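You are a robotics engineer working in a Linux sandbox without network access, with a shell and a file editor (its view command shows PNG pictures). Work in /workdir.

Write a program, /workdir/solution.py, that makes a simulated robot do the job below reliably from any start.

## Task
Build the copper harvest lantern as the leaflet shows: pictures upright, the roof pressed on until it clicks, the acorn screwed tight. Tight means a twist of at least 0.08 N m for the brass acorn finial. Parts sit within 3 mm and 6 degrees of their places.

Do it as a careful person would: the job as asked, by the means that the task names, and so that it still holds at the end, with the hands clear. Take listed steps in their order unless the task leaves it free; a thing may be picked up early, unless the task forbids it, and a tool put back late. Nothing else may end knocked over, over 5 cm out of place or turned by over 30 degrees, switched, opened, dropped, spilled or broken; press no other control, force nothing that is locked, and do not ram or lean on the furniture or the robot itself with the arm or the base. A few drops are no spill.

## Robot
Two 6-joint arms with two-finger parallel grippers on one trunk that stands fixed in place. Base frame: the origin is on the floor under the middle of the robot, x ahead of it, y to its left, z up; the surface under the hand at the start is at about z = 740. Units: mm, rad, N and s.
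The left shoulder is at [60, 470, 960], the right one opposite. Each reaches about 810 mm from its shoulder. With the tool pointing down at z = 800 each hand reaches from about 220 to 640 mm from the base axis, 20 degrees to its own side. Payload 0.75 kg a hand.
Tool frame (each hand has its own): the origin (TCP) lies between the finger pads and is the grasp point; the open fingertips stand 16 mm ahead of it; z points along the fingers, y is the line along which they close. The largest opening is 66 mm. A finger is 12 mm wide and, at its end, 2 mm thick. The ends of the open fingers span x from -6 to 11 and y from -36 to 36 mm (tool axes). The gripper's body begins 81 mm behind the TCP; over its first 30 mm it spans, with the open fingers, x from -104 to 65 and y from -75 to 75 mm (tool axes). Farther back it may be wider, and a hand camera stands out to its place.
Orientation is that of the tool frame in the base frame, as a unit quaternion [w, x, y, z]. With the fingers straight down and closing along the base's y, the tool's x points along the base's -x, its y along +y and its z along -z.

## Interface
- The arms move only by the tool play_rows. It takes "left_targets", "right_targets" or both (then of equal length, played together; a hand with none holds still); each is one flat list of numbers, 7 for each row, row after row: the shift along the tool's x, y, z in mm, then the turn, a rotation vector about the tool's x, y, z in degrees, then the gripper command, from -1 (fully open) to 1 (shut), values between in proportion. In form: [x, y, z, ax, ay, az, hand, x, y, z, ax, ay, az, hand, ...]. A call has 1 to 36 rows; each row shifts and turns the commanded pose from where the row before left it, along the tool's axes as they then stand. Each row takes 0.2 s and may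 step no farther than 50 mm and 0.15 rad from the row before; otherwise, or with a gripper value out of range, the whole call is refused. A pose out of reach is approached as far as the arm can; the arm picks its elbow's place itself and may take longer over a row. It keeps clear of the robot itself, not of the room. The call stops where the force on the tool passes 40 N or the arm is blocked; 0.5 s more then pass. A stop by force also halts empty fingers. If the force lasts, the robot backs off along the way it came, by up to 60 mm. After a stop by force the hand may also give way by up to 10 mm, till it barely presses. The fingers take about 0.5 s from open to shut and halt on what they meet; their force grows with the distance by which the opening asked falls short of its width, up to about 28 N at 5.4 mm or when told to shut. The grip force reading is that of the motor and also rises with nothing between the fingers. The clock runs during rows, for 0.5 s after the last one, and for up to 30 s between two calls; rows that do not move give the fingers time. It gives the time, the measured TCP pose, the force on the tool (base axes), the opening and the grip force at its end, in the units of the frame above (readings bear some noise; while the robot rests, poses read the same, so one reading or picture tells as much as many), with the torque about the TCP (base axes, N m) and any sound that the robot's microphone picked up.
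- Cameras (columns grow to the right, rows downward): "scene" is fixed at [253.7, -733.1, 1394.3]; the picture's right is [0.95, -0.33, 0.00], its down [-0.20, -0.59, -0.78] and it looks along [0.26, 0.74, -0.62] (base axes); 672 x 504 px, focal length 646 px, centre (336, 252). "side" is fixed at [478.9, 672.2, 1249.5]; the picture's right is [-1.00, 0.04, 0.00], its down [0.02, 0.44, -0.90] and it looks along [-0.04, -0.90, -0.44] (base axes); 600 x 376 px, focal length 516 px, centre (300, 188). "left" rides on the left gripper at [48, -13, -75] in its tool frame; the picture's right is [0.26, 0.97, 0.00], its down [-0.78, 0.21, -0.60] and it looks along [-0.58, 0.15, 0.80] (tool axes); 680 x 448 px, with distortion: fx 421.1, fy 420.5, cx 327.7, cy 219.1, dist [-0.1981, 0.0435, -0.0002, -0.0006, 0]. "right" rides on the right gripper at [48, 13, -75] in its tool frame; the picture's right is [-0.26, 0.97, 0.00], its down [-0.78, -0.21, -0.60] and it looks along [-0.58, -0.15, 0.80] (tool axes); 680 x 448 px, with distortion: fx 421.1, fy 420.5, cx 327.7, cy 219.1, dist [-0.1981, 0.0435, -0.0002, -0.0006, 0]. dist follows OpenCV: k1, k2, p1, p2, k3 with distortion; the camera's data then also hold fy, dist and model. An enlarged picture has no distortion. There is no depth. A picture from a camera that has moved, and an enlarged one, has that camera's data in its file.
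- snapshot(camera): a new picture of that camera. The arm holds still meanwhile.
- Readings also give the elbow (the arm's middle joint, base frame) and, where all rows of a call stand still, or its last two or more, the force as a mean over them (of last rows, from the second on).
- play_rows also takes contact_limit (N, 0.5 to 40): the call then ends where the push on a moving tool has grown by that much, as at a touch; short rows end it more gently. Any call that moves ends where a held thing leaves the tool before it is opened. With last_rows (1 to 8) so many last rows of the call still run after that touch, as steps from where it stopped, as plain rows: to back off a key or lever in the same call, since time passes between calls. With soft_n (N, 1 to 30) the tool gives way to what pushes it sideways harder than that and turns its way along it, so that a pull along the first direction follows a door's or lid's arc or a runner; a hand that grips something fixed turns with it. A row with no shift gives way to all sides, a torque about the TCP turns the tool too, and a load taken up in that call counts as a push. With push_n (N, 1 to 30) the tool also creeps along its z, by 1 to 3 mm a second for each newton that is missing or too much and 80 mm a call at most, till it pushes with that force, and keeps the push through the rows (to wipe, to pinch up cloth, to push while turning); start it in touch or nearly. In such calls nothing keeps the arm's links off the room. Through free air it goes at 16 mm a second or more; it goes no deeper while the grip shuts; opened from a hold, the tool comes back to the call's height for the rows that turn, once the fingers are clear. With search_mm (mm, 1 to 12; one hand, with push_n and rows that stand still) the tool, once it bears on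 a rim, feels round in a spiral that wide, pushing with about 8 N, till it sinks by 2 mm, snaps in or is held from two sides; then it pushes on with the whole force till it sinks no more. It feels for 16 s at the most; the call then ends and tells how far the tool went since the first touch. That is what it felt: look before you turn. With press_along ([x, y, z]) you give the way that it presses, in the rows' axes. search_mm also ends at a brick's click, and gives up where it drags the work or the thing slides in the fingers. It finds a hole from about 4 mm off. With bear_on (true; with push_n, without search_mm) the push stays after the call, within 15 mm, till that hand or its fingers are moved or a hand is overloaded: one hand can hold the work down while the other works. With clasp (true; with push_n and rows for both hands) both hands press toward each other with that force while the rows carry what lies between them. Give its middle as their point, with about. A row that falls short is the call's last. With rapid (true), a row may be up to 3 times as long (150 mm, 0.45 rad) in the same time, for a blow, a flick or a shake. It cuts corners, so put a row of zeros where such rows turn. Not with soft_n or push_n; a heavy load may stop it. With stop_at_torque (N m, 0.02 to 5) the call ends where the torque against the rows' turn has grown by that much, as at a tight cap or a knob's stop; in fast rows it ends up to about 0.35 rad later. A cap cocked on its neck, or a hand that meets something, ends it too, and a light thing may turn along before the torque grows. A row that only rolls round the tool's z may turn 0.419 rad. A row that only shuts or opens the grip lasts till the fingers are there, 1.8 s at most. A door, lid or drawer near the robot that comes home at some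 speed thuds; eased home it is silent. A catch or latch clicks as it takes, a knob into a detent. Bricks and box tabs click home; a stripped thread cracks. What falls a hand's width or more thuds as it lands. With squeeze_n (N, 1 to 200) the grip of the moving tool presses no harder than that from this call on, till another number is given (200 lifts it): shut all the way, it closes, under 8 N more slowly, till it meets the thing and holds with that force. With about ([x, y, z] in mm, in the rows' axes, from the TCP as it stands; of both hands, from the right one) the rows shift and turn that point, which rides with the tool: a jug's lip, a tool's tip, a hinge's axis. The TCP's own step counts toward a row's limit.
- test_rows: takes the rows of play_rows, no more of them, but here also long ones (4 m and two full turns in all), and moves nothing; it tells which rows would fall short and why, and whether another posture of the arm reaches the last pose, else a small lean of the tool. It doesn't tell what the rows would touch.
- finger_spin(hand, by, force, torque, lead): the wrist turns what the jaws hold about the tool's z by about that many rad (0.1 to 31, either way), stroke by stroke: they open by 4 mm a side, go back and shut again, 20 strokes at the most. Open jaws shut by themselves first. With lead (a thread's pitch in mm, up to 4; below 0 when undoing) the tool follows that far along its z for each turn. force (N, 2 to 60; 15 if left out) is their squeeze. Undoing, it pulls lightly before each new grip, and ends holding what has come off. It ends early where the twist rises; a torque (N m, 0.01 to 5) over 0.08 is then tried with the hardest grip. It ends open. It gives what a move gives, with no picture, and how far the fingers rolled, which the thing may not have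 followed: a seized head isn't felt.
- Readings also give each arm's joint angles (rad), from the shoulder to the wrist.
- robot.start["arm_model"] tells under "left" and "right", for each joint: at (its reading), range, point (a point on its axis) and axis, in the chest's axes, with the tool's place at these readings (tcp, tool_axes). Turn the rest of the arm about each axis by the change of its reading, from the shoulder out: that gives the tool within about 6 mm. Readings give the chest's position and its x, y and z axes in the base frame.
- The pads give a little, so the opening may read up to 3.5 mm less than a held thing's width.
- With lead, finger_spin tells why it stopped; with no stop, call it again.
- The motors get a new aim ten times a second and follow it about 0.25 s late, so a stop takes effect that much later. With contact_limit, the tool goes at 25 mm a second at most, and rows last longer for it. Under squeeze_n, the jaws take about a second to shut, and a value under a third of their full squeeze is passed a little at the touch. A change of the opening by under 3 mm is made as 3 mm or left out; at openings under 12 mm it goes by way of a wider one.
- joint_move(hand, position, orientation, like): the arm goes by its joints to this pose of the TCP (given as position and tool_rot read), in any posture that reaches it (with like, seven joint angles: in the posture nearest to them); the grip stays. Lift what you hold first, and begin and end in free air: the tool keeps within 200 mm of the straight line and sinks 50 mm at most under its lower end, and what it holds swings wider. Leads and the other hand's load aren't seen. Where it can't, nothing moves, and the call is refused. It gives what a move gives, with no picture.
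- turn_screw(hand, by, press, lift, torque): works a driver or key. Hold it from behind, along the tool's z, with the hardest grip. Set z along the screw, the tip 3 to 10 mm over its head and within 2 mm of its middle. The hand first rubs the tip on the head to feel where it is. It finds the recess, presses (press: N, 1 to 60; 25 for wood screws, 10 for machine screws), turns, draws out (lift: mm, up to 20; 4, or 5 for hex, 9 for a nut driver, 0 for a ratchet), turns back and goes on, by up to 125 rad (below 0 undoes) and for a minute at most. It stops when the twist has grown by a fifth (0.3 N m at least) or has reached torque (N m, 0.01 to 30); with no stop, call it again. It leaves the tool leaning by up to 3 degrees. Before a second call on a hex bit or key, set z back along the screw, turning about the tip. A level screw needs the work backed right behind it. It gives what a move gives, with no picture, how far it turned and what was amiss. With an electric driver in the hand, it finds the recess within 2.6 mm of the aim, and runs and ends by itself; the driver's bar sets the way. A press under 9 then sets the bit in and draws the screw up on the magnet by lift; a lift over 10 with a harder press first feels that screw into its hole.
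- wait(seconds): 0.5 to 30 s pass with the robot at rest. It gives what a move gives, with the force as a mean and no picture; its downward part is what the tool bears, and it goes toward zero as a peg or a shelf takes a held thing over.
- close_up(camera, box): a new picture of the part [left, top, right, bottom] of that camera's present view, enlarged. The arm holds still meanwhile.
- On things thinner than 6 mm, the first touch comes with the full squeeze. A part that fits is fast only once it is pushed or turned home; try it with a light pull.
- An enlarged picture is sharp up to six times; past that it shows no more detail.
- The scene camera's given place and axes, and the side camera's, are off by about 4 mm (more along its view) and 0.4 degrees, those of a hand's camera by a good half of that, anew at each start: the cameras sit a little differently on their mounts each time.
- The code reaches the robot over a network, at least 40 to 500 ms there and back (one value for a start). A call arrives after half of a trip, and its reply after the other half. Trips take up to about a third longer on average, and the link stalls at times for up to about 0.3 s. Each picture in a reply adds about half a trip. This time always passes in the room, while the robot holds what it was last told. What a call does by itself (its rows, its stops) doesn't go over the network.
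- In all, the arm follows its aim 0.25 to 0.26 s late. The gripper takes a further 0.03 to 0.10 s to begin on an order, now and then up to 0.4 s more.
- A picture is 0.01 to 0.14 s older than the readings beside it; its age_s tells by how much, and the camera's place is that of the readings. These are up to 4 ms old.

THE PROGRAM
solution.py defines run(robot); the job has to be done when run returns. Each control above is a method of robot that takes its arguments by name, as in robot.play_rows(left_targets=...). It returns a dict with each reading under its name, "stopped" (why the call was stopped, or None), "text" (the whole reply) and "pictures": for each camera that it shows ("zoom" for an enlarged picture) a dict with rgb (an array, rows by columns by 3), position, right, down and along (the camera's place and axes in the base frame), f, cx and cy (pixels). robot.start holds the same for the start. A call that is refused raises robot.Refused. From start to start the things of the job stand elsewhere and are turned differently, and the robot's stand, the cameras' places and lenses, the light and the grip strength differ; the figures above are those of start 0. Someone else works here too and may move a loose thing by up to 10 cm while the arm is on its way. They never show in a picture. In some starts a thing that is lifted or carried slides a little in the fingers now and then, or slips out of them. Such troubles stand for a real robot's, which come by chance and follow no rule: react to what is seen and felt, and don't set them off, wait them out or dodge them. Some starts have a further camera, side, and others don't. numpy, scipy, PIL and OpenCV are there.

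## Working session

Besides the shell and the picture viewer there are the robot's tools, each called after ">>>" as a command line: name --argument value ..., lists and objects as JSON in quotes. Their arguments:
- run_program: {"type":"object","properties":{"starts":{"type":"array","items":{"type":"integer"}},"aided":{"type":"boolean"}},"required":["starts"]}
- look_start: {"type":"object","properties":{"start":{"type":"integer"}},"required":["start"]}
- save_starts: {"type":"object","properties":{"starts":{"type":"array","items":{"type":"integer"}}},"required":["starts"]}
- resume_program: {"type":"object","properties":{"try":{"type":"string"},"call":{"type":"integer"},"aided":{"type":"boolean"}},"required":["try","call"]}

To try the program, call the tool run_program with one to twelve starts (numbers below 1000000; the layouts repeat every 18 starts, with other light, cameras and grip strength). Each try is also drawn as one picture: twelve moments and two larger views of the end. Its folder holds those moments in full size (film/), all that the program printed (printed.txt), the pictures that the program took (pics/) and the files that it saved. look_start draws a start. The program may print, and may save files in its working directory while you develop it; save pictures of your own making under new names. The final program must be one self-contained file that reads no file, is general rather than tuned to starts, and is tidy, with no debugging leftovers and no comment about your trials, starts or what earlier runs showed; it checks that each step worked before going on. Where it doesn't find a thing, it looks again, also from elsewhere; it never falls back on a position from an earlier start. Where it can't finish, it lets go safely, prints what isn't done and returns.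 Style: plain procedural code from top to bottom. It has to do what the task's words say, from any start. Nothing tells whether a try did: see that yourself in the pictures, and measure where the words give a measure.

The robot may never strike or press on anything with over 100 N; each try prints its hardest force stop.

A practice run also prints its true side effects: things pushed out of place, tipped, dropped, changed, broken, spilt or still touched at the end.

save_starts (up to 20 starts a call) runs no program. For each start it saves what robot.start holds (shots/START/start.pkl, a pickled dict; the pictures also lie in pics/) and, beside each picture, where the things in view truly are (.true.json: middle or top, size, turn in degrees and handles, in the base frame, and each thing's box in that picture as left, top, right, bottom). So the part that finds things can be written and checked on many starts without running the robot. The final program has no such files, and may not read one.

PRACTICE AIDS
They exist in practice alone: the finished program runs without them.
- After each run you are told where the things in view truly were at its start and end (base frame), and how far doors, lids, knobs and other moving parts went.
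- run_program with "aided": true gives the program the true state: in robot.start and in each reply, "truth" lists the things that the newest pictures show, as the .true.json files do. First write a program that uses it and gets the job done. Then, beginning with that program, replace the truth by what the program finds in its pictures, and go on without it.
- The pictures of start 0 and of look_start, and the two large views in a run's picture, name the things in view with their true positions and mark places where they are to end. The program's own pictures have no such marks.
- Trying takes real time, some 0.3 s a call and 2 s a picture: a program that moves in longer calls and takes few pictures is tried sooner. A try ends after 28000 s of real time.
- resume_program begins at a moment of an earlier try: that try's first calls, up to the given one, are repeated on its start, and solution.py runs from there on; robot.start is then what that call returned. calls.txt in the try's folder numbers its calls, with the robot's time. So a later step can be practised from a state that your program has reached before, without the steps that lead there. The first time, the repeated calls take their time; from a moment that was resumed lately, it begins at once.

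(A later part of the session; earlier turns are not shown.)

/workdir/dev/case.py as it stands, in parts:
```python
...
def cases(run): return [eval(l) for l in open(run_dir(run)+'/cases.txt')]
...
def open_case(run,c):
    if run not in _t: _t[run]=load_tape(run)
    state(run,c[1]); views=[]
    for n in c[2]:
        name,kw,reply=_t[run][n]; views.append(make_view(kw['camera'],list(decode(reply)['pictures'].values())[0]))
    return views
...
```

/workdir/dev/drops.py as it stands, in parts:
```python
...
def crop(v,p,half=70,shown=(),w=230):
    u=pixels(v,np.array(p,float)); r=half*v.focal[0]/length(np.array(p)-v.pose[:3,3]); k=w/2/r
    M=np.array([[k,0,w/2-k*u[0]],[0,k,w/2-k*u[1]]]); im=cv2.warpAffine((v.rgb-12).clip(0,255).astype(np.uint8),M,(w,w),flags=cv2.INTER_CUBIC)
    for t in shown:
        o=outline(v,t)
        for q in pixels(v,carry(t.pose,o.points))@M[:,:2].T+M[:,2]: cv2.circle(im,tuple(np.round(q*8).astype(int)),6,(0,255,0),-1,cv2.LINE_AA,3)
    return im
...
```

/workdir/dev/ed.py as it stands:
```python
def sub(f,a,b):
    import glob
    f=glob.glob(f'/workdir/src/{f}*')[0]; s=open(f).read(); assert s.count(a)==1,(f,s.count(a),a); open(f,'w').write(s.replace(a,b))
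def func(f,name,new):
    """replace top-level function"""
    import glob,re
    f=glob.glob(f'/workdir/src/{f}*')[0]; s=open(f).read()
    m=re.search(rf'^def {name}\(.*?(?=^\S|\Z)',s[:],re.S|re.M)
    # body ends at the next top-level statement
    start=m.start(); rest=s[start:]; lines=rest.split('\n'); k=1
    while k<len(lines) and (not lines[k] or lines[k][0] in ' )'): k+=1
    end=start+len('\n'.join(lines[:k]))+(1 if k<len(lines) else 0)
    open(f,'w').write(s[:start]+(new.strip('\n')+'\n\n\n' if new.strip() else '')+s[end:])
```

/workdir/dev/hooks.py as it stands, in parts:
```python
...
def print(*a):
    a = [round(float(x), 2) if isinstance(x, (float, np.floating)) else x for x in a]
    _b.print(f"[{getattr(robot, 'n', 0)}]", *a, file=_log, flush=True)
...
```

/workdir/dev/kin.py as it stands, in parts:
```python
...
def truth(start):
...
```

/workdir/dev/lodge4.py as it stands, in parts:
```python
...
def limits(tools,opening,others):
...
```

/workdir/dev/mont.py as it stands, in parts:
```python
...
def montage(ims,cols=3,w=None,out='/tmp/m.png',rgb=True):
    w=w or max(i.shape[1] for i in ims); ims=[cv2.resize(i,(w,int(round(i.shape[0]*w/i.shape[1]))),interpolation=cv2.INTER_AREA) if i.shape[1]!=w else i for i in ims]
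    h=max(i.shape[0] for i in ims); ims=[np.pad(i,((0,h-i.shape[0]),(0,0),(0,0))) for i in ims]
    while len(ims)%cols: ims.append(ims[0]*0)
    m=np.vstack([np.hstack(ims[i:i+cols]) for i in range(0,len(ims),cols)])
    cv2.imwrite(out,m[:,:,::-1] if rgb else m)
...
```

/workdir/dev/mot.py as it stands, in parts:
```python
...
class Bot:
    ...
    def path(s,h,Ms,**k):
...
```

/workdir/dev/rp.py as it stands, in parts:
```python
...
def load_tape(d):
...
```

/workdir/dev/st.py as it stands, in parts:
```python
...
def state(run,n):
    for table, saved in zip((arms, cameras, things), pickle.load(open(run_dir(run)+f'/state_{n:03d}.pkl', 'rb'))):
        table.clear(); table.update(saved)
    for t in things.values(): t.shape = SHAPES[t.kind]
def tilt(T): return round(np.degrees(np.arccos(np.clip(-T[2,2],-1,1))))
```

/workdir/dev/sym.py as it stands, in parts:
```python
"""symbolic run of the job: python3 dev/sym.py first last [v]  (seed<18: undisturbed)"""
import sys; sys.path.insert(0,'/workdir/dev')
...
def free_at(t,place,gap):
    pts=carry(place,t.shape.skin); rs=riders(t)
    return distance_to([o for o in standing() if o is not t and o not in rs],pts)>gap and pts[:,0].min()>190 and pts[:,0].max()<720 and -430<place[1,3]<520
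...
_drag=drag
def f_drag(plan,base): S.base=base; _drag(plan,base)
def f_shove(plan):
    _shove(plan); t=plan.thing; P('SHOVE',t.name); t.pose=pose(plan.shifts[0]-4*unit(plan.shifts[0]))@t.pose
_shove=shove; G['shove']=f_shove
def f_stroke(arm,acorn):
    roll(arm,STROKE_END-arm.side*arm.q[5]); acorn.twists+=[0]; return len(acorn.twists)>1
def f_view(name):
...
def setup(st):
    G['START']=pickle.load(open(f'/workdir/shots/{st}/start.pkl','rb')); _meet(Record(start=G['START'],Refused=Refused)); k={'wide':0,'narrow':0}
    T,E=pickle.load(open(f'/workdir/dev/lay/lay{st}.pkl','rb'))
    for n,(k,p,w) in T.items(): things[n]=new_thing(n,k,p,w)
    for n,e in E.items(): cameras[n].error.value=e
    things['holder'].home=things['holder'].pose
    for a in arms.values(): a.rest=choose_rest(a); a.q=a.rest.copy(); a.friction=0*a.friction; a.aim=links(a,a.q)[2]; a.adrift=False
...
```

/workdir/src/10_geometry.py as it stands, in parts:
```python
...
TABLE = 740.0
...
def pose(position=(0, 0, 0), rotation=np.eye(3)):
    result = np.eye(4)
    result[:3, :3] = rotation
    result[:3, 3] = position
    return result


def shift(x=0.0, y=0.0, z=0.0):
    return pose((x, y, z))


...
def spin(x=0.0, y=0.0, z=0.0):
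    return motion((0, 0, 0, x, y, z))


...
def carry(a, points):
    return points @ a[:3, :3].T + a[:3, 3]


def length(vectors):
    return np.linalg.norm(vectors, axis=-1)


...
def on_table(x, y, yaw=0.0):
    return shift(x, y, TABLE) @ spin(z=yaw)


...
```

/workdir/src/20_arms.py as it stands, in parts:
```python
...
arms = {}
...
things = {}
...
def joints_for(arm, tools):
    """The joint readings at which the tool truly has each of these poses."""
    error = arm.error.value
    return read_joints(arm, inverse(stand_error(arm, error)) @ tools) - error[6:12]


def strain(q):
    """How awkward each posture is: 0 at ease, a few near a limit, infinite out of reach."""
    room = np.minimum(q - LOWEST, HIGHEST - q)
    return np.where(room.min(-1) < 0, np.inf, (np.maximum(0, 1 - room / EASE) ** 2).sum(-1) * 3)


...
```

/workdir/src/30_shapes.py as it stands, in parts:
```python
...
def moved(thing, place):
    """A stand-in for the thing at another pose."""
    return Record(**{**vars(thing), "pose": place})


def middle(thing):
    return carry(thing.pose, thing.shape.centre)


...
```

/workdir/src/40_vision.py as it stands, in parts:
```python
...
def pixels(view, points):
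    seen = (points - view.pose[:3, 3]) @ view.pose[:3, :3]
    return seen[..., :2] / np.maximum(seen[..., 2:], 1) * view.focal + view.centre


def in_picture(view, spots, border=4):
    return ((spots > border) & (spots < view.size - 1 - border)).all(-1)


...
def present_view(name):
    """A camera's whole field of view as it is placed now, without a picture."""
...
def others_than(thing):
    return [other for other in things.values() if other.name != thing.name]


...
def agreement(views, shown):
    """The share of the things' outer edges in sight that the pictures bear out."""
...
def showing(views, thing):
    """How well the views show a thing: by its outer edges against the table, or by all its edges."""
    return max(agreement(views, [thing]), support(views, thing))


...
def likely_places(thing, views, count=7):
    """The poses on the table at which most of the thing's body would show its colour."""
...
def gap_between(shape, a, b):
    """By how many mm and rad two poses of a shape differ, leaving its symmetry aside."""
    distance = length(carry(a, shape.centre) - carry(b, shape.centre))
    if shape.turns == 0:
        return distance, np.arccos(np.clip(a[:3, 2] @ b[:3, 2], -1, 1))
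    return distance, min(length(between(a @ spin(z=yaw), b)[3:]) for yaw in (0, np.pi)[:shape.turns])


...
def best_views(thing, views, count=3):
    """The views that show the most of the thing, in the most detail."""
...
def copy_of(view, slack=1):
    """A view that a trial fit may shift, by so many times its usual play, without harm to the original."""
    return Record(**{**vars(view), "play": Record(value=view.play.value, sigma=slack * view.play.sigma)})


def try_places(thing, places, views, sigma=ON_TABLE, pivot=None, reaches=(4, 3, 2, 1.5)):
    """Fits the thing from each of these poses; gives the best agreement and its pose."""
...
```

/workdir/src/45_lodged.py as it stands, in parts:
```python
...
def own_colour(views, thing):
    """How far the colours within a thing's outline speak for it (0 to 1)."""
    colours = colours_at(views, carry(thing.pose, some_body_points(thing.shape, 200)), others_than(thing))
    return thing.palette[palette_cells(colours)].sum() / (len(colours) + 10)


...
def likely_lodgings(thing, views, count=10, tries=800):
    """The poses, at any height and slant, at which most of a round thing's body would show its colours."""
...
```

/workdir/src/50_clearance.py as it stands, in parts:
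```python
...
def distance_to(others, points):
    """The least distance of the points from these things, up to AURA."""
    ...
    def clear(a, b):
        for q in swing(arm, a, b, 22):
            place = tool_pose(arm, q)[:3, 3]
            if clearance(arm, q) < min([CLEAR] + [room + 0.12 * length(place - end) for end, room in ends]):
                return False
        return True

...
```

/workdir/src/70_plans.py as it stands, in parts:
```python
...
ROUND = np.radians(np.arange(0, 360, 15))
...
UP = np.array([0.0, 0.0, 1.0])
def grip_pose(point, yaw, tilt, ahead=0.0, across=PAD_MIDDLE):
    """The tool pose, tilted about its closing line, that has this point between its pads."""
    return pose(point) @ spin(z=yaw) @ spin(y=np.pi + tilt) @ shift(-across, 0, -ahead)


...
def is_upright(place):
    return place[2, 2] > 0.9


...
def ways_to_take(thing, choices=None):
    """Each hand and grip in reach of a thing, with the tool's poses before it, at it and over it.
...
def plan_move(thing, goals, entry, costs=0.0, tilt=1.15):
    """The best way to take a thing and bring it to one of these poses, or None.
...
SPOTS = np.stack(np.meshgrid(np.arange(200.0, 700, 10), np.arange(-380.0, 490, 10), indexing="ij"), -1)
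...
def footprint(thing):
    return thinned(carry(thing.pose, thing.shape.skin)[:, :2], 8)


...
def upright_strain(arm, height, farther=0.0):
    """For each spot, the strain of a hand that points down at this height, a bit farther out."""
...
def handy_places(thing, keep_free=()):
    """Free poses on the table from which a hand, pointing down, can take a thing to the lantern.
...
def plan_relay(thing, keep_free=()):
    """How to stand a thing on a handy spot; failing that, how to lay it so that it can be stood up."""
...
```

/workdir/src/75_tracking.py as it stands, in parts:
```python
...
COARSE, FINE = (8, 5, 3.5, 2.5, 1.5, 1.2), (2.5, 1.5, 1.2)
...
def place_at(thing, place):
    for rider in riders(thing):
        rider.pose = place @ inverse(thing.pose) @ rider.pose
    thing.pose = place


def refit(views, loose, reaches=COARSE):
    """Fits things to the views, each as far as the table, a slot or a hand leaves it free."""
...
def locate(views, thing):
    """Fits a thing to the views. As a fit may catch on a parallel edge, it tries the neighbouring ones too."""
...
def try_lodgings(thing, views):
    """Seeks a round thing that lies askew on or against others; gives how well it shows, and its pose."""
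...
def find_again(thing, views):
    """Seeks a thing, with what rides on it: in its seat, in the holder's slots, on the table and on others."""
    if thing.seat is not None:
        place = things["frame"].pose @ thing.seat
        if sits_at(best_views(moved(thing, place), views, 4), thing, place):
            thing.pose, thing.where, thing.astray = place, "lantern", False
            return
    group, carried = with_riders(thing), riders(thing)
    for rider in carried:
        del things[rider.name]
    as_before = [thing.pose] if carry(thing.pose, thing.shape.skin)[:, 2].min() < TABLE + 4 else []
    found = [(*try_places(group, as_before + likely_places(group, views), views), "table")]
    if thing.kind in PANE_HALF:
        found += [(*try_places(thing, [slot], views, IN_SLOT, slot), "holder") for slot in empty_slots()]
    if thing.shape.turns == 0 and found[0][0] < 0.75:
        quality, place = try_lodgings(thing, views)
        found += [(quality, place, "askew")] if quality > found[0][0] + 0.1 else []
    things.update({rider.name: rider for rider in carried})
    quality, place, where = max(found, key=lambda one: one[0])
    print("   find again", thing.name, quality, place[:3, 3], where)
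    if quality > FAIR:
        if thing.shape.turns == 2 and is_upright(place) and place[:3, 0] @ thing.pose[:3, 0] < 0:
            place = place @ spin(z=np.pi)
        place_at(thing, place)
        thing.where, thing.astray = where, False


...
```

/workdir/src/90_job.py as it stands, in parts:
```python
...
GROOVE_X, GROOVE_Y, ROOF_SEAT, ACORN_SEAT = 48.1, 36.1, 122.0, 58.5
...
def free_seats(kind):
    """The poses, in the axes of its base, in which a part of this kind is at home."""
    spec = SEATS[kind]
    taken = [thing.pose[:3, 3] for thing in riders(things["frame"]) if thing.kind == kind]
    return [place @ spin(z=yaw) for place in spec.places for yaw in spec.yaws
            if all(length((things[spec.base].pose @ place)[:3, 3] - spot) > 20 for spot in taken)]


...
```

```bash
cd /workdir; cat > /tmp/a.py <<'EOF'
import sys; sys.path.insert(0,'/workdir/dev')
from lodge4 import *
state('/workdir/runs/037_start8',639)
for t in things.values(): print(t.name,t.where,middle(t).round(),t.pose[:3,2])
t=things['acorn']
for a in arms.values(): print(a.name,a.error.value[:12].round(3))
ways=list(ways_to_take(t)); R=[]
for w in ways[::1+len(ways)//300]: R.append((*limits([w.near,w.take,shift(z=20)@w.take,w.above],w.grip.opening,others_than(t)),w.arm.name,tilt(w.take),round(w.cost,1)))
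print(len(ways),'ways',[(round(float(r[0]),1),*r[1:]) for r in sorted(R,key=lambda r:-r[0])[:8]])
goals,costs=handy_places(t); print(len(goals),np.unique(np.c_[goals[:,:2,3],costs.round(1)],axis=0))
EOF
python3 /tmp/a.py
```

```text
frame table [296. -17. 805.] [0. 0. 1.]
roof lantern [297. -16. 895.] [-0.    0.01  1.  ]
holder table [ 473. -148.  752.] [ 0. -0.  1.]
first wide pane lantern [277.  14. 812.] [0. 0. 1.]
second wide pane lantern [316. -48. 812.] [0. 0. 1.]
first narrow pane lantern [256. -43. 812.] [0. 0. 1.]
second narrow pane lantern [337.   9. 812.] [0. 0. 1.]
candle lantern [296. -17. 804.] [0. 0. 1.]
ring lantern [296. -17. 768.] [0. 0. 1.]
acorn table [367. 249. 752.] [ 0.83  0.54 -0.12]
left [-0.53  2.92  0.17 -0.    0.01  0.   -0.01 -0.   -0.01  0.03  0.03 -0.03]
right [ 0.4   0.79  0.67  0.    0.01  0.    0.   -0.   -0.   -0.01  0.03 -0.04]
290 ways [(5.8, 'table@0', 'left', 44, np.float64(1.1)), (5.8, 'table@0', 'left', 44, np.float64(7.4)), (5.8, 'table@0', 'left', 44, np.float64(8.4)), (5.8, 'table@0', 'left', 44, np.float64(3.2)), (5.8, 'table@0', 'left', 44, np.float64(4.2)), (5.8, 'table@0', 'left', 44, np.float64(2.1)), (5.8, 'table@0', 'left', 44, np.float64(2.1)), (5.8, 'table@0', 'left', 44, np.float64(3.2))]
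768 [[ 200.   100.    14.2]
 [ 320.  -230.     3.5]
 [ 350.  -290.     3.1]
 [ 380.  -350.     2.9]
 [ 380.  -320.     2.3]
 [ 380.  -290.     3.3]
 [ 410.  -380.     2.6]
 [ 410.  -350.     2.5]
 [ 410.  -320.     2.3]
 [ 410.  -290.     3.5]
 [ 440.  -380.     2.6]
 [ 440.  -350.     2.5]
 [ 440.  -320.     2.3]
 [ 470.  -380.     2.6]
 [ 470.  -350.     2.5]
 [ 470.  -320.     2.4]
 [ 500.  -380.     2.6]
 [ 500.  -350.     2.5]
 [ 500.  -320.     2.4]
 [ 530.  -380.     2.6]
 [ 530.  -350.     2.5]
 [ 530.  -320.     2.4]
 [ 560.  -380.     2.7]
 [ 560.  -350.     2.6]
 [ 560.  -320.     2.5]
 [ 590.  -380.     2.7]
 [ 590.  -350.     2.6]
 [ 590.  -320.     2.5]
 [ 590.  -290.     3.2]
 [ 620.  -380.     2.9]
 [ 620.  -350.     3. ]
 [ 620.  -320.     3.3]]
```

View /workdir/runs/037_start8/film/11_1145s.png

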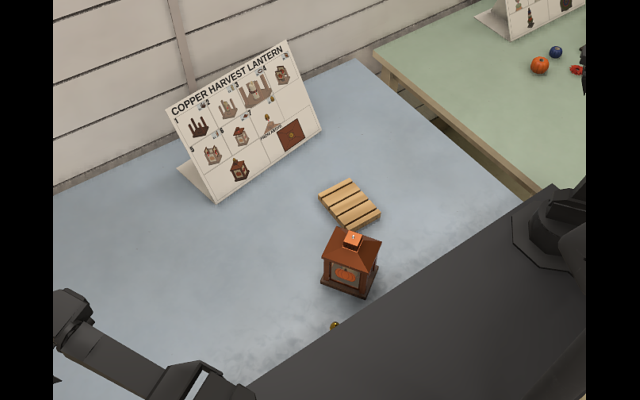

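```bash
cd /workdir; sed -n '/^\[8[0-9][0-9]\]/p' runs/037_start14/log.txt | cut -c1-170 | head -14; grep -E "\((.look.|.load.), 8[0-9][0-9]" runs/037_start14/cases.txt; cat > /tmp/a.py <<'EOF'
import sys; sys.path.insert(0,'/workdir/dev')
from lodge4 import *
run='/workdir/runs/037_start14'; tape=load_tape(run)
c=[c for c in cases(run) if c[1]==853][0]
v1=open_case(run,c)
ns=[n for n in range(812,850) if tape[n][0]=='snapshot']
vs=open_case(run,(c[0],c[1],ns)); t=things['acorn']
ims=[crop(v,middle(t),45,[t]) for v in best_views(t,vs,4)]+[crop(v,middle(t),45,[t]) for v in v1[:2]]
run='/workdir/runs/037_start1'; tape=load_tape(run); c=cases(run)[-1]
ns=[n for n in range(153,191) if tape[n][0]=='snapshot']
vs=open_case(run,(c[0],c[1],ns)); t=things['candle']; t.where='table'; t.pose=pose(np.array([197,-92,760.])-t.shape.centre)
for a in arms.values(): a.load=None
ims+=[crop(v,(197,-92,760),110) for v in best_views(t,vs,6)]
montage(ims,6)
EOF
python3 /tmp/a.py
```

```text
[800]    look acorn [-0.04 -0.09  0.16 -0.   -0.01 -3.42] 0.84 0.79 4 0.79 0.96
[804]    took 26.1 [ 0.18  0.17  0.66  0.11  0.13 -0.21] 
[807] DROP acorn [ 311.09   62.83 1009.68] frame [290.38 -31.81]
[811] Trouble: staged slip.
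[818]    table: frame 76 0.90 | holde 315 0.94
[849]    seated acorn [-3.12  1.21 -3.51 -0.11 -0.07 -0.01] 0.17 0.0 0.10 1.83 | 0.13 1.16
[849]    find again acorn 0.69 [307.69  66.56 754.34] table
[849] aside acorn left 30 30 [324.4  236.42 754.3 ] 9.2
[853]    look acorn [ 0.2  -1.94 -2.47  2.87  0.01  0.34] 0.36 0.35 3 0.53 1.00 | 0.39 1.20 | 0.43 0.94 | 0.30 1.27 | 0.33 1.05
[853] Trouble: the acorn is not where it was.
[858]    table: frame 94 0.92 | holde 271 0.94
[888]    seated acorn [ 1.47 -0.19  0.53 -0.04  0.04  0.02] 0.09 0.0 0.08 1.81
[888]    find again acorn 0.7 [308.04  67.12 754.46] table
[888] aside acorn left 30 30 [324.4  236.42 754.3 ] 9.49
('look', 800, [797, 798, 799, 800], ('left', 'acorn'))
('look', 853, [851, 852, 853], ('left', 'acorn'))
('look', 892, [890, 891, 892], ('left', 'acorn'))
```

View /tmp/m.png

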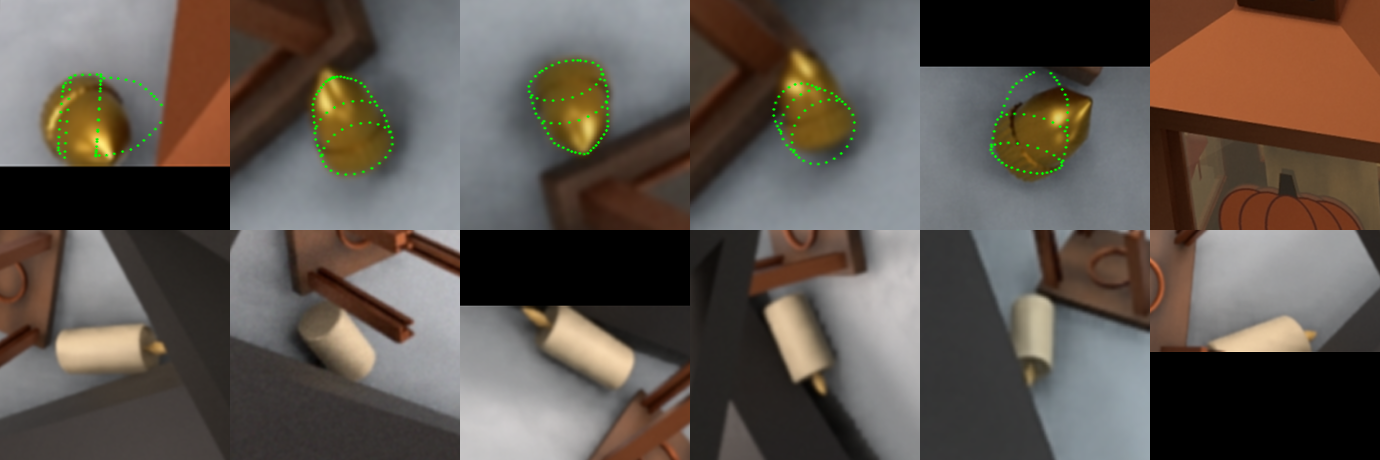

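```bash
cd /workdir; python3 - <<'EOF'
import sys; sys.path.insert(0,'dev')
from ed import *
func('70','handy_places','''
def lantern_strain(arm, thing):
    """How awkward it is for this hand to bring a thing over the lantern; only the acorn needs it upright."""
    frame, roof = things["frame"], things["roof"]
    base = roof.pose @ shift(z=-ROOF_SEAT) if roof.where == "lantern" else frame.pose
    height, worst = (230, 20) if thing.kind == "acorn" else (205, 6)
    return min(worst, strain(joints_for(arm, np.array([base @ grip_pose(height * UP, yaw, 0, 0, 0) for yaw in ROUND]))).min())


def taking_strain(arm):
    """For each spot, how awkward it is for this hand to take a thing from there; far out it has to tilt."""
    distance = length(SPOTS - arm.shoulder[:2])
    return np.minimum(upright_strain(arm, 90), 8 + np.abs(distance - 560) / 25) + np.maximum(0, 350 - distance) / 20


def handy_places(thing, keep_free=()):
    """Free poses on the table from which a hand can take a thing to the lantern.

    For each hand, some of them are in its reach. Those in the scene camera's view come first,
    and those where the thing has been put before come last.
    """
    strains = [taking_strain(arm) for arm in arms.values()]
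    costs = np.min([own + lantern_strain(arm, thing) for own, arm in zip(strains, arms.values())], axis=0)
    costs += np.where(SPOTS[..., 0] < 250, np.inf, np.maximum(0, 300 - SPOTS[..., 0]) / 10)
    costs += length(SPOTS - middle(thing)[:2]) / 250 + sum(4 * (length(SPOTS - spot) < 60) for spot in thing.stops)
    scene = present_view("scene")
    costs += 4 * ~in_picture(scene, pixels(scene, np.insert(SPOTS, 2, TABLE, axis=-1)), 40)
    home = footprint(moved(things["holder"], things["holder"].home))
    crowd = [(footprint(other), 120 if other.shape.high[2] > 60 else 60) for other in others_than(thing)]
    for points, wanted in crowd + [(points, 120) for points in (*keep_free, home)]:
        gap = length(points - SPOTS[:, :, None]).min(-1) - max(thing.shape.high[:2]) * 1.2
        costs += np.where(gap < 12, np.inf, np.maximum(0, wanted - 20 - gap) / 20)
    spots, costs = SPOTS[::3, ::3].reshape(-1, 2), costs[::3, ::3].ravel()
    best = np.unique([np.argsort(costs + 2 * own[::3, ::3].ravel())[:30] for own in strains])
    best = best[costs[best] < np.inf]
    return np.array([on_table(*spots[k], yaw) for k in best for yaw in ROUND]), np.repeat(costs[best], len(ROUND))
''')
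s=open('dev/sym.py').read()
s=s.replace("def f_drag(plan,base): S.base=base; _drag(plan,base)","""def f_drag(plan,base):
    S.base=base; _drag(plan,base)
    if base.kind=='frame' and 'noise' in sys.argv:
        for _ in range(20):
            place=shift(*S.r.normal(0,10,2))@base.pose@spin(z=S.r.normal(0,.2))
            if free_at(base,place,6): place_at(base,place); break""")
open('dev/sym.py','w').write(s)
EOF
cat > /tmp/a.py <<'EOF'
import sys; sys.path.insert(0,'/workdir/dev')
from lodge4 import *
def P(a): return a and f'{a.arm.name} {tilt(a.take)} {tilt(a.goal@a.grip.pose)} {a.goal[:3,3]} up={is_upright(a.goal)} room {a.room:.0f} cost {a.cost:.1f}'
for dy in (0,-8,-20,-40):
    state('/workdir/runs/037_start8',639); place_at(things['frame'],shift(y=dy)@things['frame'].pose)
    t=things['acorn']; print(dy,[lantern_strain(a,t) for a in arms.values()])
    for k in range(5):
        a=plan_move(t,[things['roof'].pose@s for s in free_seats('acorn')],28,tilt=.08)
        if a: print(' seat',P(a)); break
        a=plan_relay(t); print(' relay',P(a))
        if not a: break
        t.pose=a.goal; t.stops.append(a.goal[:2,3])
EOF
python3 /tmp/a.py
```

```text
0 [np.float64(0.5790272734520197), np.float64(0.0)]
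 relay left 40 57 [410. 220. 740.] up=True room 6 cost 8.0
 seat left 0 0 [296.88 -16.15 921.14] up=True room 8 cost 4.2
-8 [np.float64(1.0635796201839012), np.float64(0.0)]
 relay left 40 57 [410. 220. 740.] up=True room 6 cost 8.5
 seat left 0 0 [296.88 -24.15 921.14] up=True room 8 cost 4.9
-20 [np.float64(2.4626654802686954), np.float64(0.0)]
 relay left 40 57 [410. 220. 740.] up=True room 6 cost 9.9
 seat left 0 0 [296.88 -36.15 921.14] up=True room 8 cost 7.0
-40 [20, np.float64(0.0)]
 relay left 40 57 [260.  70. 740.] up=True room 6 cost 18.7
 seat right 0 0 [296.88 -56.15 921.14] up=True room 8 cost 4.9
```

```bash
cd /workdir; cat > /tmp/b.py <<'EOF'
import sys; sys.path.insert(0,'/workdir/dev')
from lodge4 import *
run='/workdir/runs/037_start14'; tape=load_tape(run)
c=[c for c in cases(run) if c[1]==853][0]
ns=[n for n in range(819,850) if tape[n][0]=='snapshot']
vs=open_case(run,(c[0],c[1],ns)); t=things['acorn']; t.astray=True
for p in likely_places(t,vs,12)+[on_table(298,57)]:
    q,f=try_places(t,[p],vs); m=moved(t,f)
    print(carry(p,t.shape.centre).round(),p[:3,2],'->',round(q,2),middle(m).round(),f[:3,2],[round(agreement([v],[m]),2) for v in best_views(m,vs,7)],round(own_colour(best_views(m,vs,6),m),2))
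q,f=try_lodgings(t,vs); print(q,carry(f,t.shape.centre),f[:3,2])
EOF
python3 /tmp/b.py
```

```text
[300.  60. 758.] [0. 0. 1.] -> 0.35 [302.  59. 758.] [ 0. -0.  1.] [np.float64(0.36), np.float64(0.25), np.float64(0.35), np.float64(0.26), np.float64(0.02), np.float64(0.13), np.float64(0.32)] 0.81
[305.  60. 752.] [ 0.99  0.   -0.12] -> 0.34 [303.  56. 752.] [ 0.88  0.46 -0.12] [np.float64(0.14), np.float64(0.4), np.float64(0.2), np.float64(0.19), np.float64(0.02), np.float64(0.4), np.float64(0.18)] 0.79
[300.  61. 752.] [ 0.    0.99 -0.12] -> 0.3 [304.  60. 752.] [ 0.47  0.88 -0.12] [np.float64(0.12), np.float64(0.31), np.float64(0.36), np.float64(0.16), np.float64(0.26), np.float64(0.23), np.float64(0.58)] 0.75
[295.  56. 752.] [-0.98 -0.17 -0.12] -> 0.69 [298.  51. 752.] [-0.53 -0.84 -0.12] [np.float64(0.2), np.float64(0.69), np.float64(0.62), np.float64(0.15), np.float64(0.24), np.float64(0.7), np.float64(0.44)] 0.82
[300.  55. 752.] [-0.   -0.99 -0.12] -> 0.63 [299.  51. 752.] [-0.51 -0.85 -0.12] [np.float64(0.2), np.float64(0.71), np.float64(0.68), np.float64(0.15), np.float64(0.23), np.float64(0.64), np.float64(0.34)] 0.82
[295.  60. 752.] [-0.86  0.5  -0.12] -> 0.37 [297.  62. 752.] [-0.3   0.95 -0.12] [np.float64(0.27), np.float64(0.44), np.float64(0.27), np.float64(0.22), np.float64(0.15), np.float64(0.27), np.float64(0.46)] 0.76
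[299.  51. 752.] [-0.64 -0.76 -0.12] -> 0.64 [299.  52. 752.] [-0.54 -0.83 -0.12] [np.float64(0.18), np.float64(0.71), np.float64(0.68), np.float64(0.13), np.float64(0.23), np.float64(0.64), np.float64(0.37)] 0.82
[305.  55. 752.] [ 0.76 -0.64 -0.12] -> 0.3 [306.  55. 752.] [ 0.76 -0.64 -0.12] [np.float64(0.11), np.float64(0.24), np.float64(0.28), np.float64(0.28), np.float64(0.07), np.float64(0.2), np.float64(0.57)] 0.78
[305.  60. 752.] [ 0.86  0.5  -0.12] -> 0.36 [303.  59. 752.] [ 0.69  0.72 -0.12] [np.float64(0.29), np.float64(0.36), np.float64(0.17), np.float64(0.09), np.float64(0.23), np.float64(0.25), np.float64(0.55)] 0.76
[300.  61. 752.] [ 0.5   0.86 -0.12] -> 0.31 [302.  59. 752.] [ 0.54  0.84 -0.12] [np.float64(0.12), np.float64(0.34), np.float64(0.3), np.float64(0.11), np.float64(0.31), np.float64(0.17), np.float64(0.57)] 0.76
[296.  65. 752.] [-0.5   0.86 -0.12] -> 0.49 [302.  60. 752.] [ 0.24  0.96 -0.12] [np.float64(0.21), np.float64(0.43), np.float64(0.37), np.float64(0.4), np.float64(0.24), np.float64(0.2), np.float64(0.56)] 0.75
[276.  23. 752.] [-0.34 -0.93 -0.12] -> 0.32 [296.  45. 752.] [-0.28 -0.95 -0.12] [np.float64(0.25), np.float64(0.18), np.float64(0.25), np.float64(0.06), np.float64(0.09), np.float64(0.32), np.float64(0.24)] 0.73
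[298.  57. 758.] [0. 0. 1.] -> 0.43 [298.  55. 758.] [ 0. -0.  1.] [np.float64(0.26), np.float64(0.29), np.float64(0.39), np.float64(0.04), np.float64(0.48), np.float64(0.1), np.float64(0.48)] 0.76
0.7048040613318842 [297.33  61.04 764.89] [-0.53  0.02  0.85]
```

```bash
cd /workdir; cat > dev/lodge5.py <<'EOF'
"""table vs askew hypotheses judged on n views"""
import sys; sys.path.insert(0,'/workdir/dev')
from lodge4 import *
import re
def judge(t,place,where,vs,n):
    tr=Record(**{**vars(t),'pose':place,'where':where}); tr.views=[copy_of(v) for v in best_views(tr,vs,n)]
    refit(tr.views,[tr],FINE); return tr,showing(tr.views,tr)
def test(label,t,vs,truth=None):
    q,p=try_places(t,likely_places(t,vs),vs); q2,p2=try_lodgings(t,vs)
    a,qa=judge(t,p,'table',vs,6); b,qb=judge(t,p2,'askew',vs,6)
    g=gap_between(t.shape,a.pose,b.pose)
    print(label,t.name,f'table {q:.2f} {qa:.2f} askew {q2:.2f} {qb:.2f} gap {g[0]:.0f} {np.degrees(g[1]):.0f}','' if truth is None else f'err {length(middle(a)-truth):.0f} {length(middle(b)-truth):.0f} z {truth[2]}',flush=True)
    return (a if qa+.08>qb else b)
if sys.argv[1]=='0':
  for run,T in TRUE.items():
    vs=setup(run)
    for n in sorted(T,key=lambda n:-things[n].shape.radius):
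        r=test(run[9:],things[n],vs,np.array(T[n]))
        if length(middle(r)-T[n])<20: things[n].pose,things[n].astray=r.pose,False
else:
  for d in sorted(glob.glob('/workdir/runs/037_start*')):
    log=open(d+'/log.txt').read(); tape=load_tape(d); cs=cases(d); seen=set()
    for n,name in re.findall(r'\[(\d+)\]    find again (candle|ring|acorn)',log):
        n=int(n)
        if name in seen: continue
        seen.add(name); c=next((c for c in cs if c[1]>n),cs[-1])
        ns=[k for k in range(n-31,n+1) if tape[k][0]=='snapshot'][-14:]
        _t.clear() if '_t' in globals() else None
        vs=open_case(d,(c[0],c[1],ns)); import case; case._t.clear()
        things[name].astray=True; test(d.split('_')[-1],things[name],vs)
EOF
(python3 dev/lodge5.py 0 > /tmp/l0.txt 2>&1 &); timeout 570 python3 dev/lodge5.py 1 > /tmp/l1.txt 2>&1; sleep 5; cat /tmp/l0.txt /tmp/l1.txt | cut -c1-150
```

```text
0 candle table 0.33 0.31 askew 0.71 0.68 gap 853 43 err 856 6 z 877
0 ring table 0.24 0.23 askew 0.74 0.72 gap 328 34 err 323 6 z 761
1 candle table 0.29 0.32 askew 0.85 0.83 gap 464 129 err 461 3 z 861
1 ring table 0.94 0.95 askew 0.94 0.95 gap 1 0 err 3 3 z 746
2 ring table 0.83 0.84 askew 0.85 0.87 gap 1 0 err 2 2 z 746
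2 acorn table 0.76 0.77 askew 0.82 0.81 gap 1 2 err 3 3 z 752
3 ring table 0.94 0.90 askew 0.89 0.92 gap 0 1 err 4 4 z 746
3 acorn table 0.86 0.80 askew 0.84 0.81 gap 1 4 err 2 3 z 752
4 candle table 0.44 0.42 askew 0.70 0.73 gap 15 42 err 17 3 z 768
4 ring table 0.95 0.96 askew 0.95 0.97 gap 1 1 err 2 2 z 746
4 acorn table 0.87 0.80 askew 0.87 0.86 gap 1 1 err 2 2 z 758
5 candle table 0.68 0.64 askew 0.63 0.67 gap 1 1 err 5 5 z 760
5 ring table 0.96 0.96 askew 0.97 0.97 gap 0 0 err 4 4 z 746
5 acorn table 0.00 0.05 askew 0.50 0.54 gap 577 117 err 575 8 z 776
6 candle table 0.83 0.80 askew 0.79 0.76 gap 0 0 err 4 5 z 760
6 ring table 0.14 0.10 askew 0.55 0.52 gap 457 71 err 460 5 z 793
6 acorn table 0.87 0.87 askew 0.89 0.91 gap 1 2 err 3 3 z 752
7 candle table 0.36 0.34 askew 0.12 0.12 gap 1160 168 err 782 1364 z 20
7 ring table 0.86 0.91 askew 0.88 0.92 gap 0 1 err 2 2 z 746
7 acorn table 0.82 0.83 askew 0.84 0.87 gap 1 2 err 4 5 z 752
8 ring table 0.00 0.01 askew 0.62 0.65 gap 636 47 err 635 5 z 825
8 acorn table 0.81 0.78 askew 0.78 0.79 gap 8 148 err 18 12 z 752
11 ring table 0.00 0.07 askew 0.73 0.73 gap 561 33 err 560 5 z 761
start0 candle table 0.81 0.74 askew 0.79 0.73 gap 0 0 
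start0 ring table 0.87 0.79 askew 0.86 0.88 gap 0 0 
start0 acorn table 0.00 0.00 askew 0.36 0.35 gap 424 107 
start1 candle table 0.56 0.68 askew 0.65 0.68 gap 0 1 
start10 ring table 0.96 0.95 askew 0.91 0.95 gap 0 0 
start11 candle table 0.89 0.86 askew 0.86 0.87 gap 0 0 
start11 ring table 0.96 0.88 askew 0.87 0.90 gap 0 1 
start11 acorn table 0.91 0.86 askew 0.91 0.85 gap 1 1 
start14 ring table 0.93 0.82 askew 0.86 0.81 gap 1 1 
start14 acorn table 0.69 0.54 askew 0.70 0.66 gap 15 78 
start2 candle table 0.85 0.88 askew 0.89 0.89 gap 0 0 
start2 ring table 0.90 0.88 askew 0.85 0.88 gap 1 0 
start2 acorn table 0.56 0.53 askew 0.87 0.92 gap 9 95 
start3 candle table 0.89 0.83 askew 0.84 0.82 gap 0 1 
start3 ring table 0.96 0.97 askew 0.96 0.97 gap 0 1 
start3 acorn table 0.55 0.38 askew 0.76 0.81 gap 10 101 
start4 ring table 0.96 0.96 askew 0.95 0.95 gap 0 1 
start4 acorn table 0.51 0.42 askew 0.71 0.74 gap 9 155 
start5 acorn table 0.94 0.95 askew 0.94 0.95 gap 0 1 
start6 candle table 0.92 0.88 askew 0.86 0.88 gap 0 0 
start6 acorn table 0.55 0.39 askew 0.87 0.82 gap 13 80 
start7 candle table 0.63 0.79 askew 0.79 0.79 gap 0 0 
start8 candle table 0.79 0.74 askew 0.72 0.68 gap 22 180 
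```

```bash
cd /workdir; for s in 2 3 4 6; do echo == $s; grep -A7 -E "find again acorn" runs/037_start$s/log.txt | cut -c1-150 | head -9; done; cat > /tmp/c.py <<'EOF'
import sys; sys.path.insert(0,'/workdir/dev')
from lodge4 import *
import re
ims=[]
for s in (2,3,4,6,14):
    d=f'/workdir/runs/037_start{s}'; n=int(re.findall(r'\[(\d+)\]    find again acorn',open(d+'/log.txt').read())[0])
    c=[c for c in cases(d) if c[1]>n][0 if s==14 else 1]; vs=open_case(d,c); t=things['acorn']
    import case; case._t.clear()
    print(s,t.where,middle(t),t.pose[:3,2],np.degrees(np.arccos(t.pose[2,2])),carry(t.pose,np.vstack([o.corners for o in t.shape.solids]))[:,2].min(),distance_to(others_than(t),carry(t.pose,t.shape.skin)))
    ims+=[crop(v,middle(t),35,[t]) for v in vs[:3]]+[np.zeros((230,230,3),np.uint8)]*(3-len(vs[:3]))
montage(ims,6)
EOF
python3 /tmp/c.py
```

```text
== 2
[765]    find again acorn 0.85 [ 565.41 -287.27  740.43] table
[765] acorn right 0 3.35
[771]    look acorn [ 0.47  0.28  0.16 -0.   -0.01  3.79] 0.8 0.77 3 0.71 1.19 | 0.77 0.85
[780]    look acorn [ 0.09  0.02  0.08  0.    0.01 -4.96] 0.8 0.7 3 0.71 1.06
[786]    took 25.8 [ 0.45 -0.59  0.04  0.26  0.13  0.01] 
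[794]    base [ 1.16 -0.33  0.12 -0.26  0.16  0.13] 0.85 0.85 1.01
[794]    load [ 0.79  0.81  0.27  0.99 -0.09  0.  ] 0.74 scene 0.69 right 0.62 left 0.76 side 0.26 0.73 1.09
[804]    base [-0.03 -0.06  0.05  0.03  0.   -0.04] 0.87 0.86 1.00
== 3
[691]    find again acorn 0.8 [524.99 -35.65 740.65] askew
[691] aside acorn right 30 30 [ 470. -110.  740.] 4.06
[695]    look acorn [-0.03 -1.13  1.03 -4.27 -1.35 18.41] 0.83 0.7 2 0.61 0.97 | 0.63 1.01 | 0.67 1.15 | 0.72 0.92
[705]    look acorn [ 0.56  0.53  0.61  1.29 -1.89 -6.23] 0.82 0.76 2 0.74 1.09
[709]    took 25.6 [-0.37 -0.02  1.07 -0.11  0.03 -0.08] 
[712] Trouble: a move was stopped: stopped in row 9 (right hand): the held thing left the tool; the commanded pose is now the measured one.
[719]    table: frame 105 0.92 | holde 188 0.92
[749]    find again acorn 0.89 [ 471.34 -109.39  740.03] table
[749] acorn right 0 2.6
== 4
[719]    find again acorn 0.7 [365.81 -82.38 749.95] askew
[719] aside acorn right 40 8 [ 354.4  -306.42  754.3 ] 7.05
[724]    look acorn [-0.24  0.09 -0.36  1.22  1.16 -3.73] 0.68 0.72 3 0.68 0.99 | 0.45 2.10 | 0.68 0.98 | 0.68 1.03
[733]    look acorn [-0.43  0.25 -0.34 -0.09 -0.42 -5.48] 0.78 0.77 3 0.72 1.16 | 0.77 0.94
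[738]    took 25.8 [-0.71 -1.02  0.39  0.02 -0.15  0.18] 
[743]    load [-1.4   0.42 -0.52  0.26 -1.28  0.05] 0.74 right 0.74 side 0.00 0.75 1.07
[747]    set down [-2.59 -0.09 -0.3   0.05 -0.09 -0.15]
[756]    look acorn [-0.24 -4.5   1.06 -1.79 -0.01 -0.21] 0.86 0.72 3 0.32 4.98 | 0.71 0.99
== 6
[895]    find again acorn 0.86 [ 354.54 -114.08  747.53] askew
[895] aside acorn right 20 21 [ 560. -320.  740.] 8.72
[899]    look acorn [ 0.67  0.34 -0.2   1.17  1.81  5.53] 0.84 0.77 3 0.65 0.99 | 0.63 1.04 | 0.77 1.11
[907]    look acorn [-0.57  0.18  0.09  0.57  0.95 -9.16] 0.78 0.83 3 0.75 1.20 | 0.82 1.02
[911]    took 25.8 [ 0.56 -0.08  0.63  0.02  0.16 -0.11] [27.8 26.5]
[913]    anew 19 [ 560. -320.  740.] 3.03
[915]    load [-1.84  0.1   2.95  0.84  7.8   0.33] 0.72 right 0.72 0.52 1.81 | 0.64 1.37 | 0.72 0.97
[917]    set down [ 4.03  4.27  6.34  0.65 -0.72  0.14]
2 table [ 565.4  -286.72  758.68] [-0.  0.  1.] 0.013866138926560185 740.5812253843369 40.0
3 askew [524.31 -35.22 759.72] [-0.03 -0.04  1.  ] 2.9373638376313003 741.1339836754548 40.0
4 askew [360.99 -68.1  759.31] [-0.27  0.81  0.52] 58.85435328267358 739.8293417371817 2.828427
6 askew [ 348.27 -124.7   760.55] [-0.35 -0.56  0.75] 41.245988299113876 739.981172712603 16.0
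14 table [298.16  51.33 752.19] [-0.53 -0.84 -0.12] 96.83181664879204 739.7204257702759 2.0
```

View /tmp/m.png

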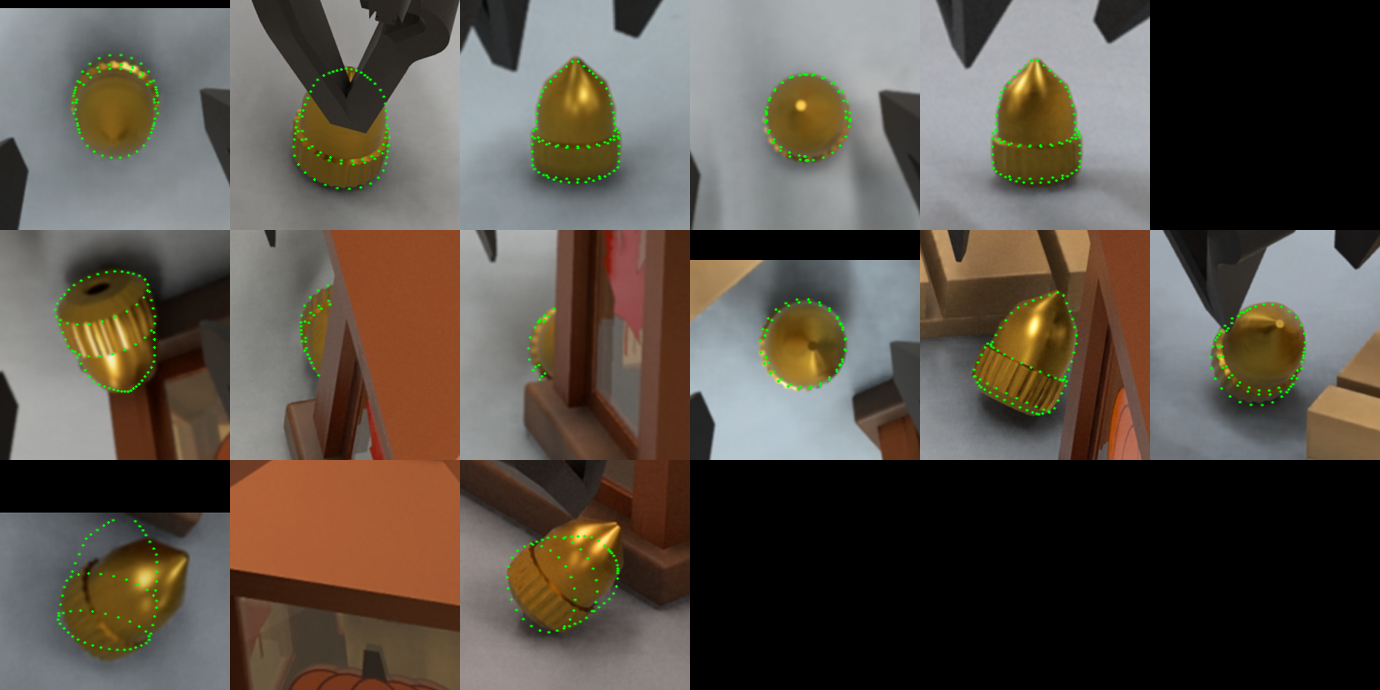

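```bash
cd /workdir; cat > /tmp/d.py <<'EOF'
import sys; sys.path.insert(0,'/workdir/dev')
from lodge4 import *
run='/workdir/runs/037_start1'; tape=load_tape(run); c=cases(run)[-1]
ns=[n for n in range(153,191) if tape[n][0]=='snapshot']
vs=open_case(run,(c[0],c[1],ns)); ims=[]
vs=[v for v in vs if v.pose[0,3]>330 and in_picture(v,pixels(v,np.array([185,-50,780.])))]
for v in vs[:4]:
    im=((v.rgb-12).clip(0,255)/255)**0.5; im=(im*255).astype(np.uint8).copy()
    for (x,z),col in (((187,838),(255,0,0)),((187,740),(0,255,0)),((150,740),(0,0,255)),((187,810),(255,255,0))):
        for q in pixels(v,np.array([(x,y,z) for y in range(-400,400,20)],float)): cv2.circle(im,tuple(np.round(q).astype(int)),1,col,-1)
    ims.append(im); print(v.camera.name,v.pose[:3,3])
montage(ims,2)
EOF
python3 /tmp/d.py
```

```text
side [ 700.4   909.5  1099.62]
side [ 700.4   909.5  1099.62]
left [ 464.51  348.54 1065.7 ]
left [ 633.5   330.2  1028.06]
```

View /tmp/m.png

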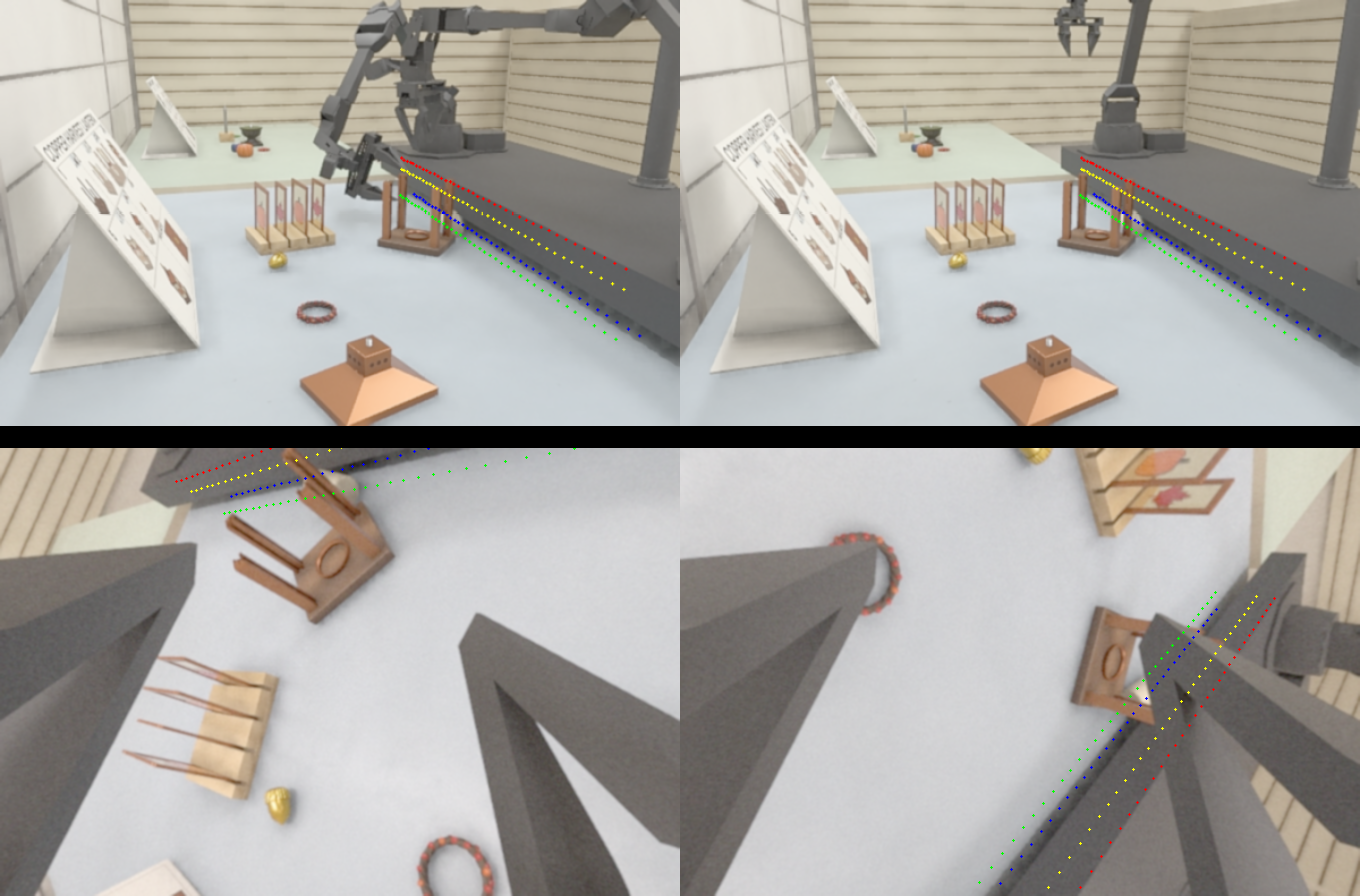

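```bash
cd /workdir; grep -c shove runs/037_start*/log.txt | tr '\n' ' '; python3 - <<'EOF'
import sys; sys.path.insert(0,'dev')
from ed import *
func('75','try_lodgings','''
def try_lodgings(thing, flat, views):
    """Weighs a round thing's best pose on the table against those askew; gives how well it shows, how and where."""
    def fitted(place, where, count, reaches=FINE):
        trial = Record(**{**vars(thing), "pose": place, "where": where})
        trial.views = [copy_of(view) for view in best_views(trial, views, count)]
        refit(trial.views, [trial], reaches)
        trial.quality = showing(trial.views, trial)
        return trial

    best = fitted(flat, "table", 6)
    if best.quality < 0.78:
        trials = [fitted(place, "askew", 4, (2.5, 2.5, 2.5, *FINE)) for place in likely_lodgings(thing, views)]
        for trial in sorted(trials, key=lambda one: -one.quality)[:2]:
            locate(trial.views, trial)
            rival = fitted(trial.pose, "askew", 6)
            best = max(best, rival, key=lambda one: one.quality + 0.08 * (one.where == "table"))
    return best.quality, best.pose, best.where
''')
sub('75','''    if thing.shape.turns == 0 and found[0][0] < 0.75:
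        quality, place = try_lodgings(thing, views)
        found += [(quality, place, "askew")] if quality > found[0][0] + 0.1 else []
''','''    if thing.shape.turns == 0:
        found = [try_lodgings(thing, found[0][1], views)]
''')
EOF
sed -n '/^def find_again/,/^def is_gone/p' src/75_tracking.py
```

```text
runs/037_start0/log.txt:0 runs/037_start1/log.txt:0 runs/037_start10/log.txt:0 runs/037_start11/log.txt:0 runs/037_start14/log.txt:0 runs/037_start2/log.txt:0 runs/037_start3/log.txt:0 runs/037_start4/log.txt:0 runs/037_start5/log.txt:0 runs/037_start6/log.txt:0 runs/037_start7/log.txt:0 runs/037_start8/log.txt:0 def find_again(thing, views):
    """Seeks a thing, with what rides on it: in its seat, in the holder's slots, on the table and on others."""
    if thing.seat is not None:
        place = things["frame"].pose @ thing.seat
        if sits_at(best_views(moved(thing, place), views, 4), thing, place):
            thing.pose, thing.where, thing.astray = place, "lantern", False
            return
    group, carried = with_riders(thing), riders(thing)
    for rider in carried:
        del things[rider.name]
    as_before = [thing.pose] if carry(thing.pose, thing.shape.skin)[:, 2].min() < TABLE + 4 else []
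    found = [(*try_places(group, as_before + likely_places(group, views), views), "table")]
    if thing.kind in PANE_HALF:
        found += [(*try_places(thing, [slot], views, IN_SLOT, slot), "holder") for slot in empty_slots()]
    if thing.shape.turns == 0:
        found = [try_lodgings(thing, found[0][1], views)]
    things.update({rider.name: rider for rider in carried})
    quality, place, where = max(found, key=lambda one: one[0])
    print("   find again", thing.name, quality, place[:3, 3], where)
    if quality > FAIR:
        if thing.shape.turns == 2 and is_upright(place) and place[:3, 0] @ thing.pose[:3, 0] < 0:
            place = place @ spin(z=np.pi)
        place_at(thing, place)
        thing.where, thing.astray = where, False


def is_gone(thing, views):
```

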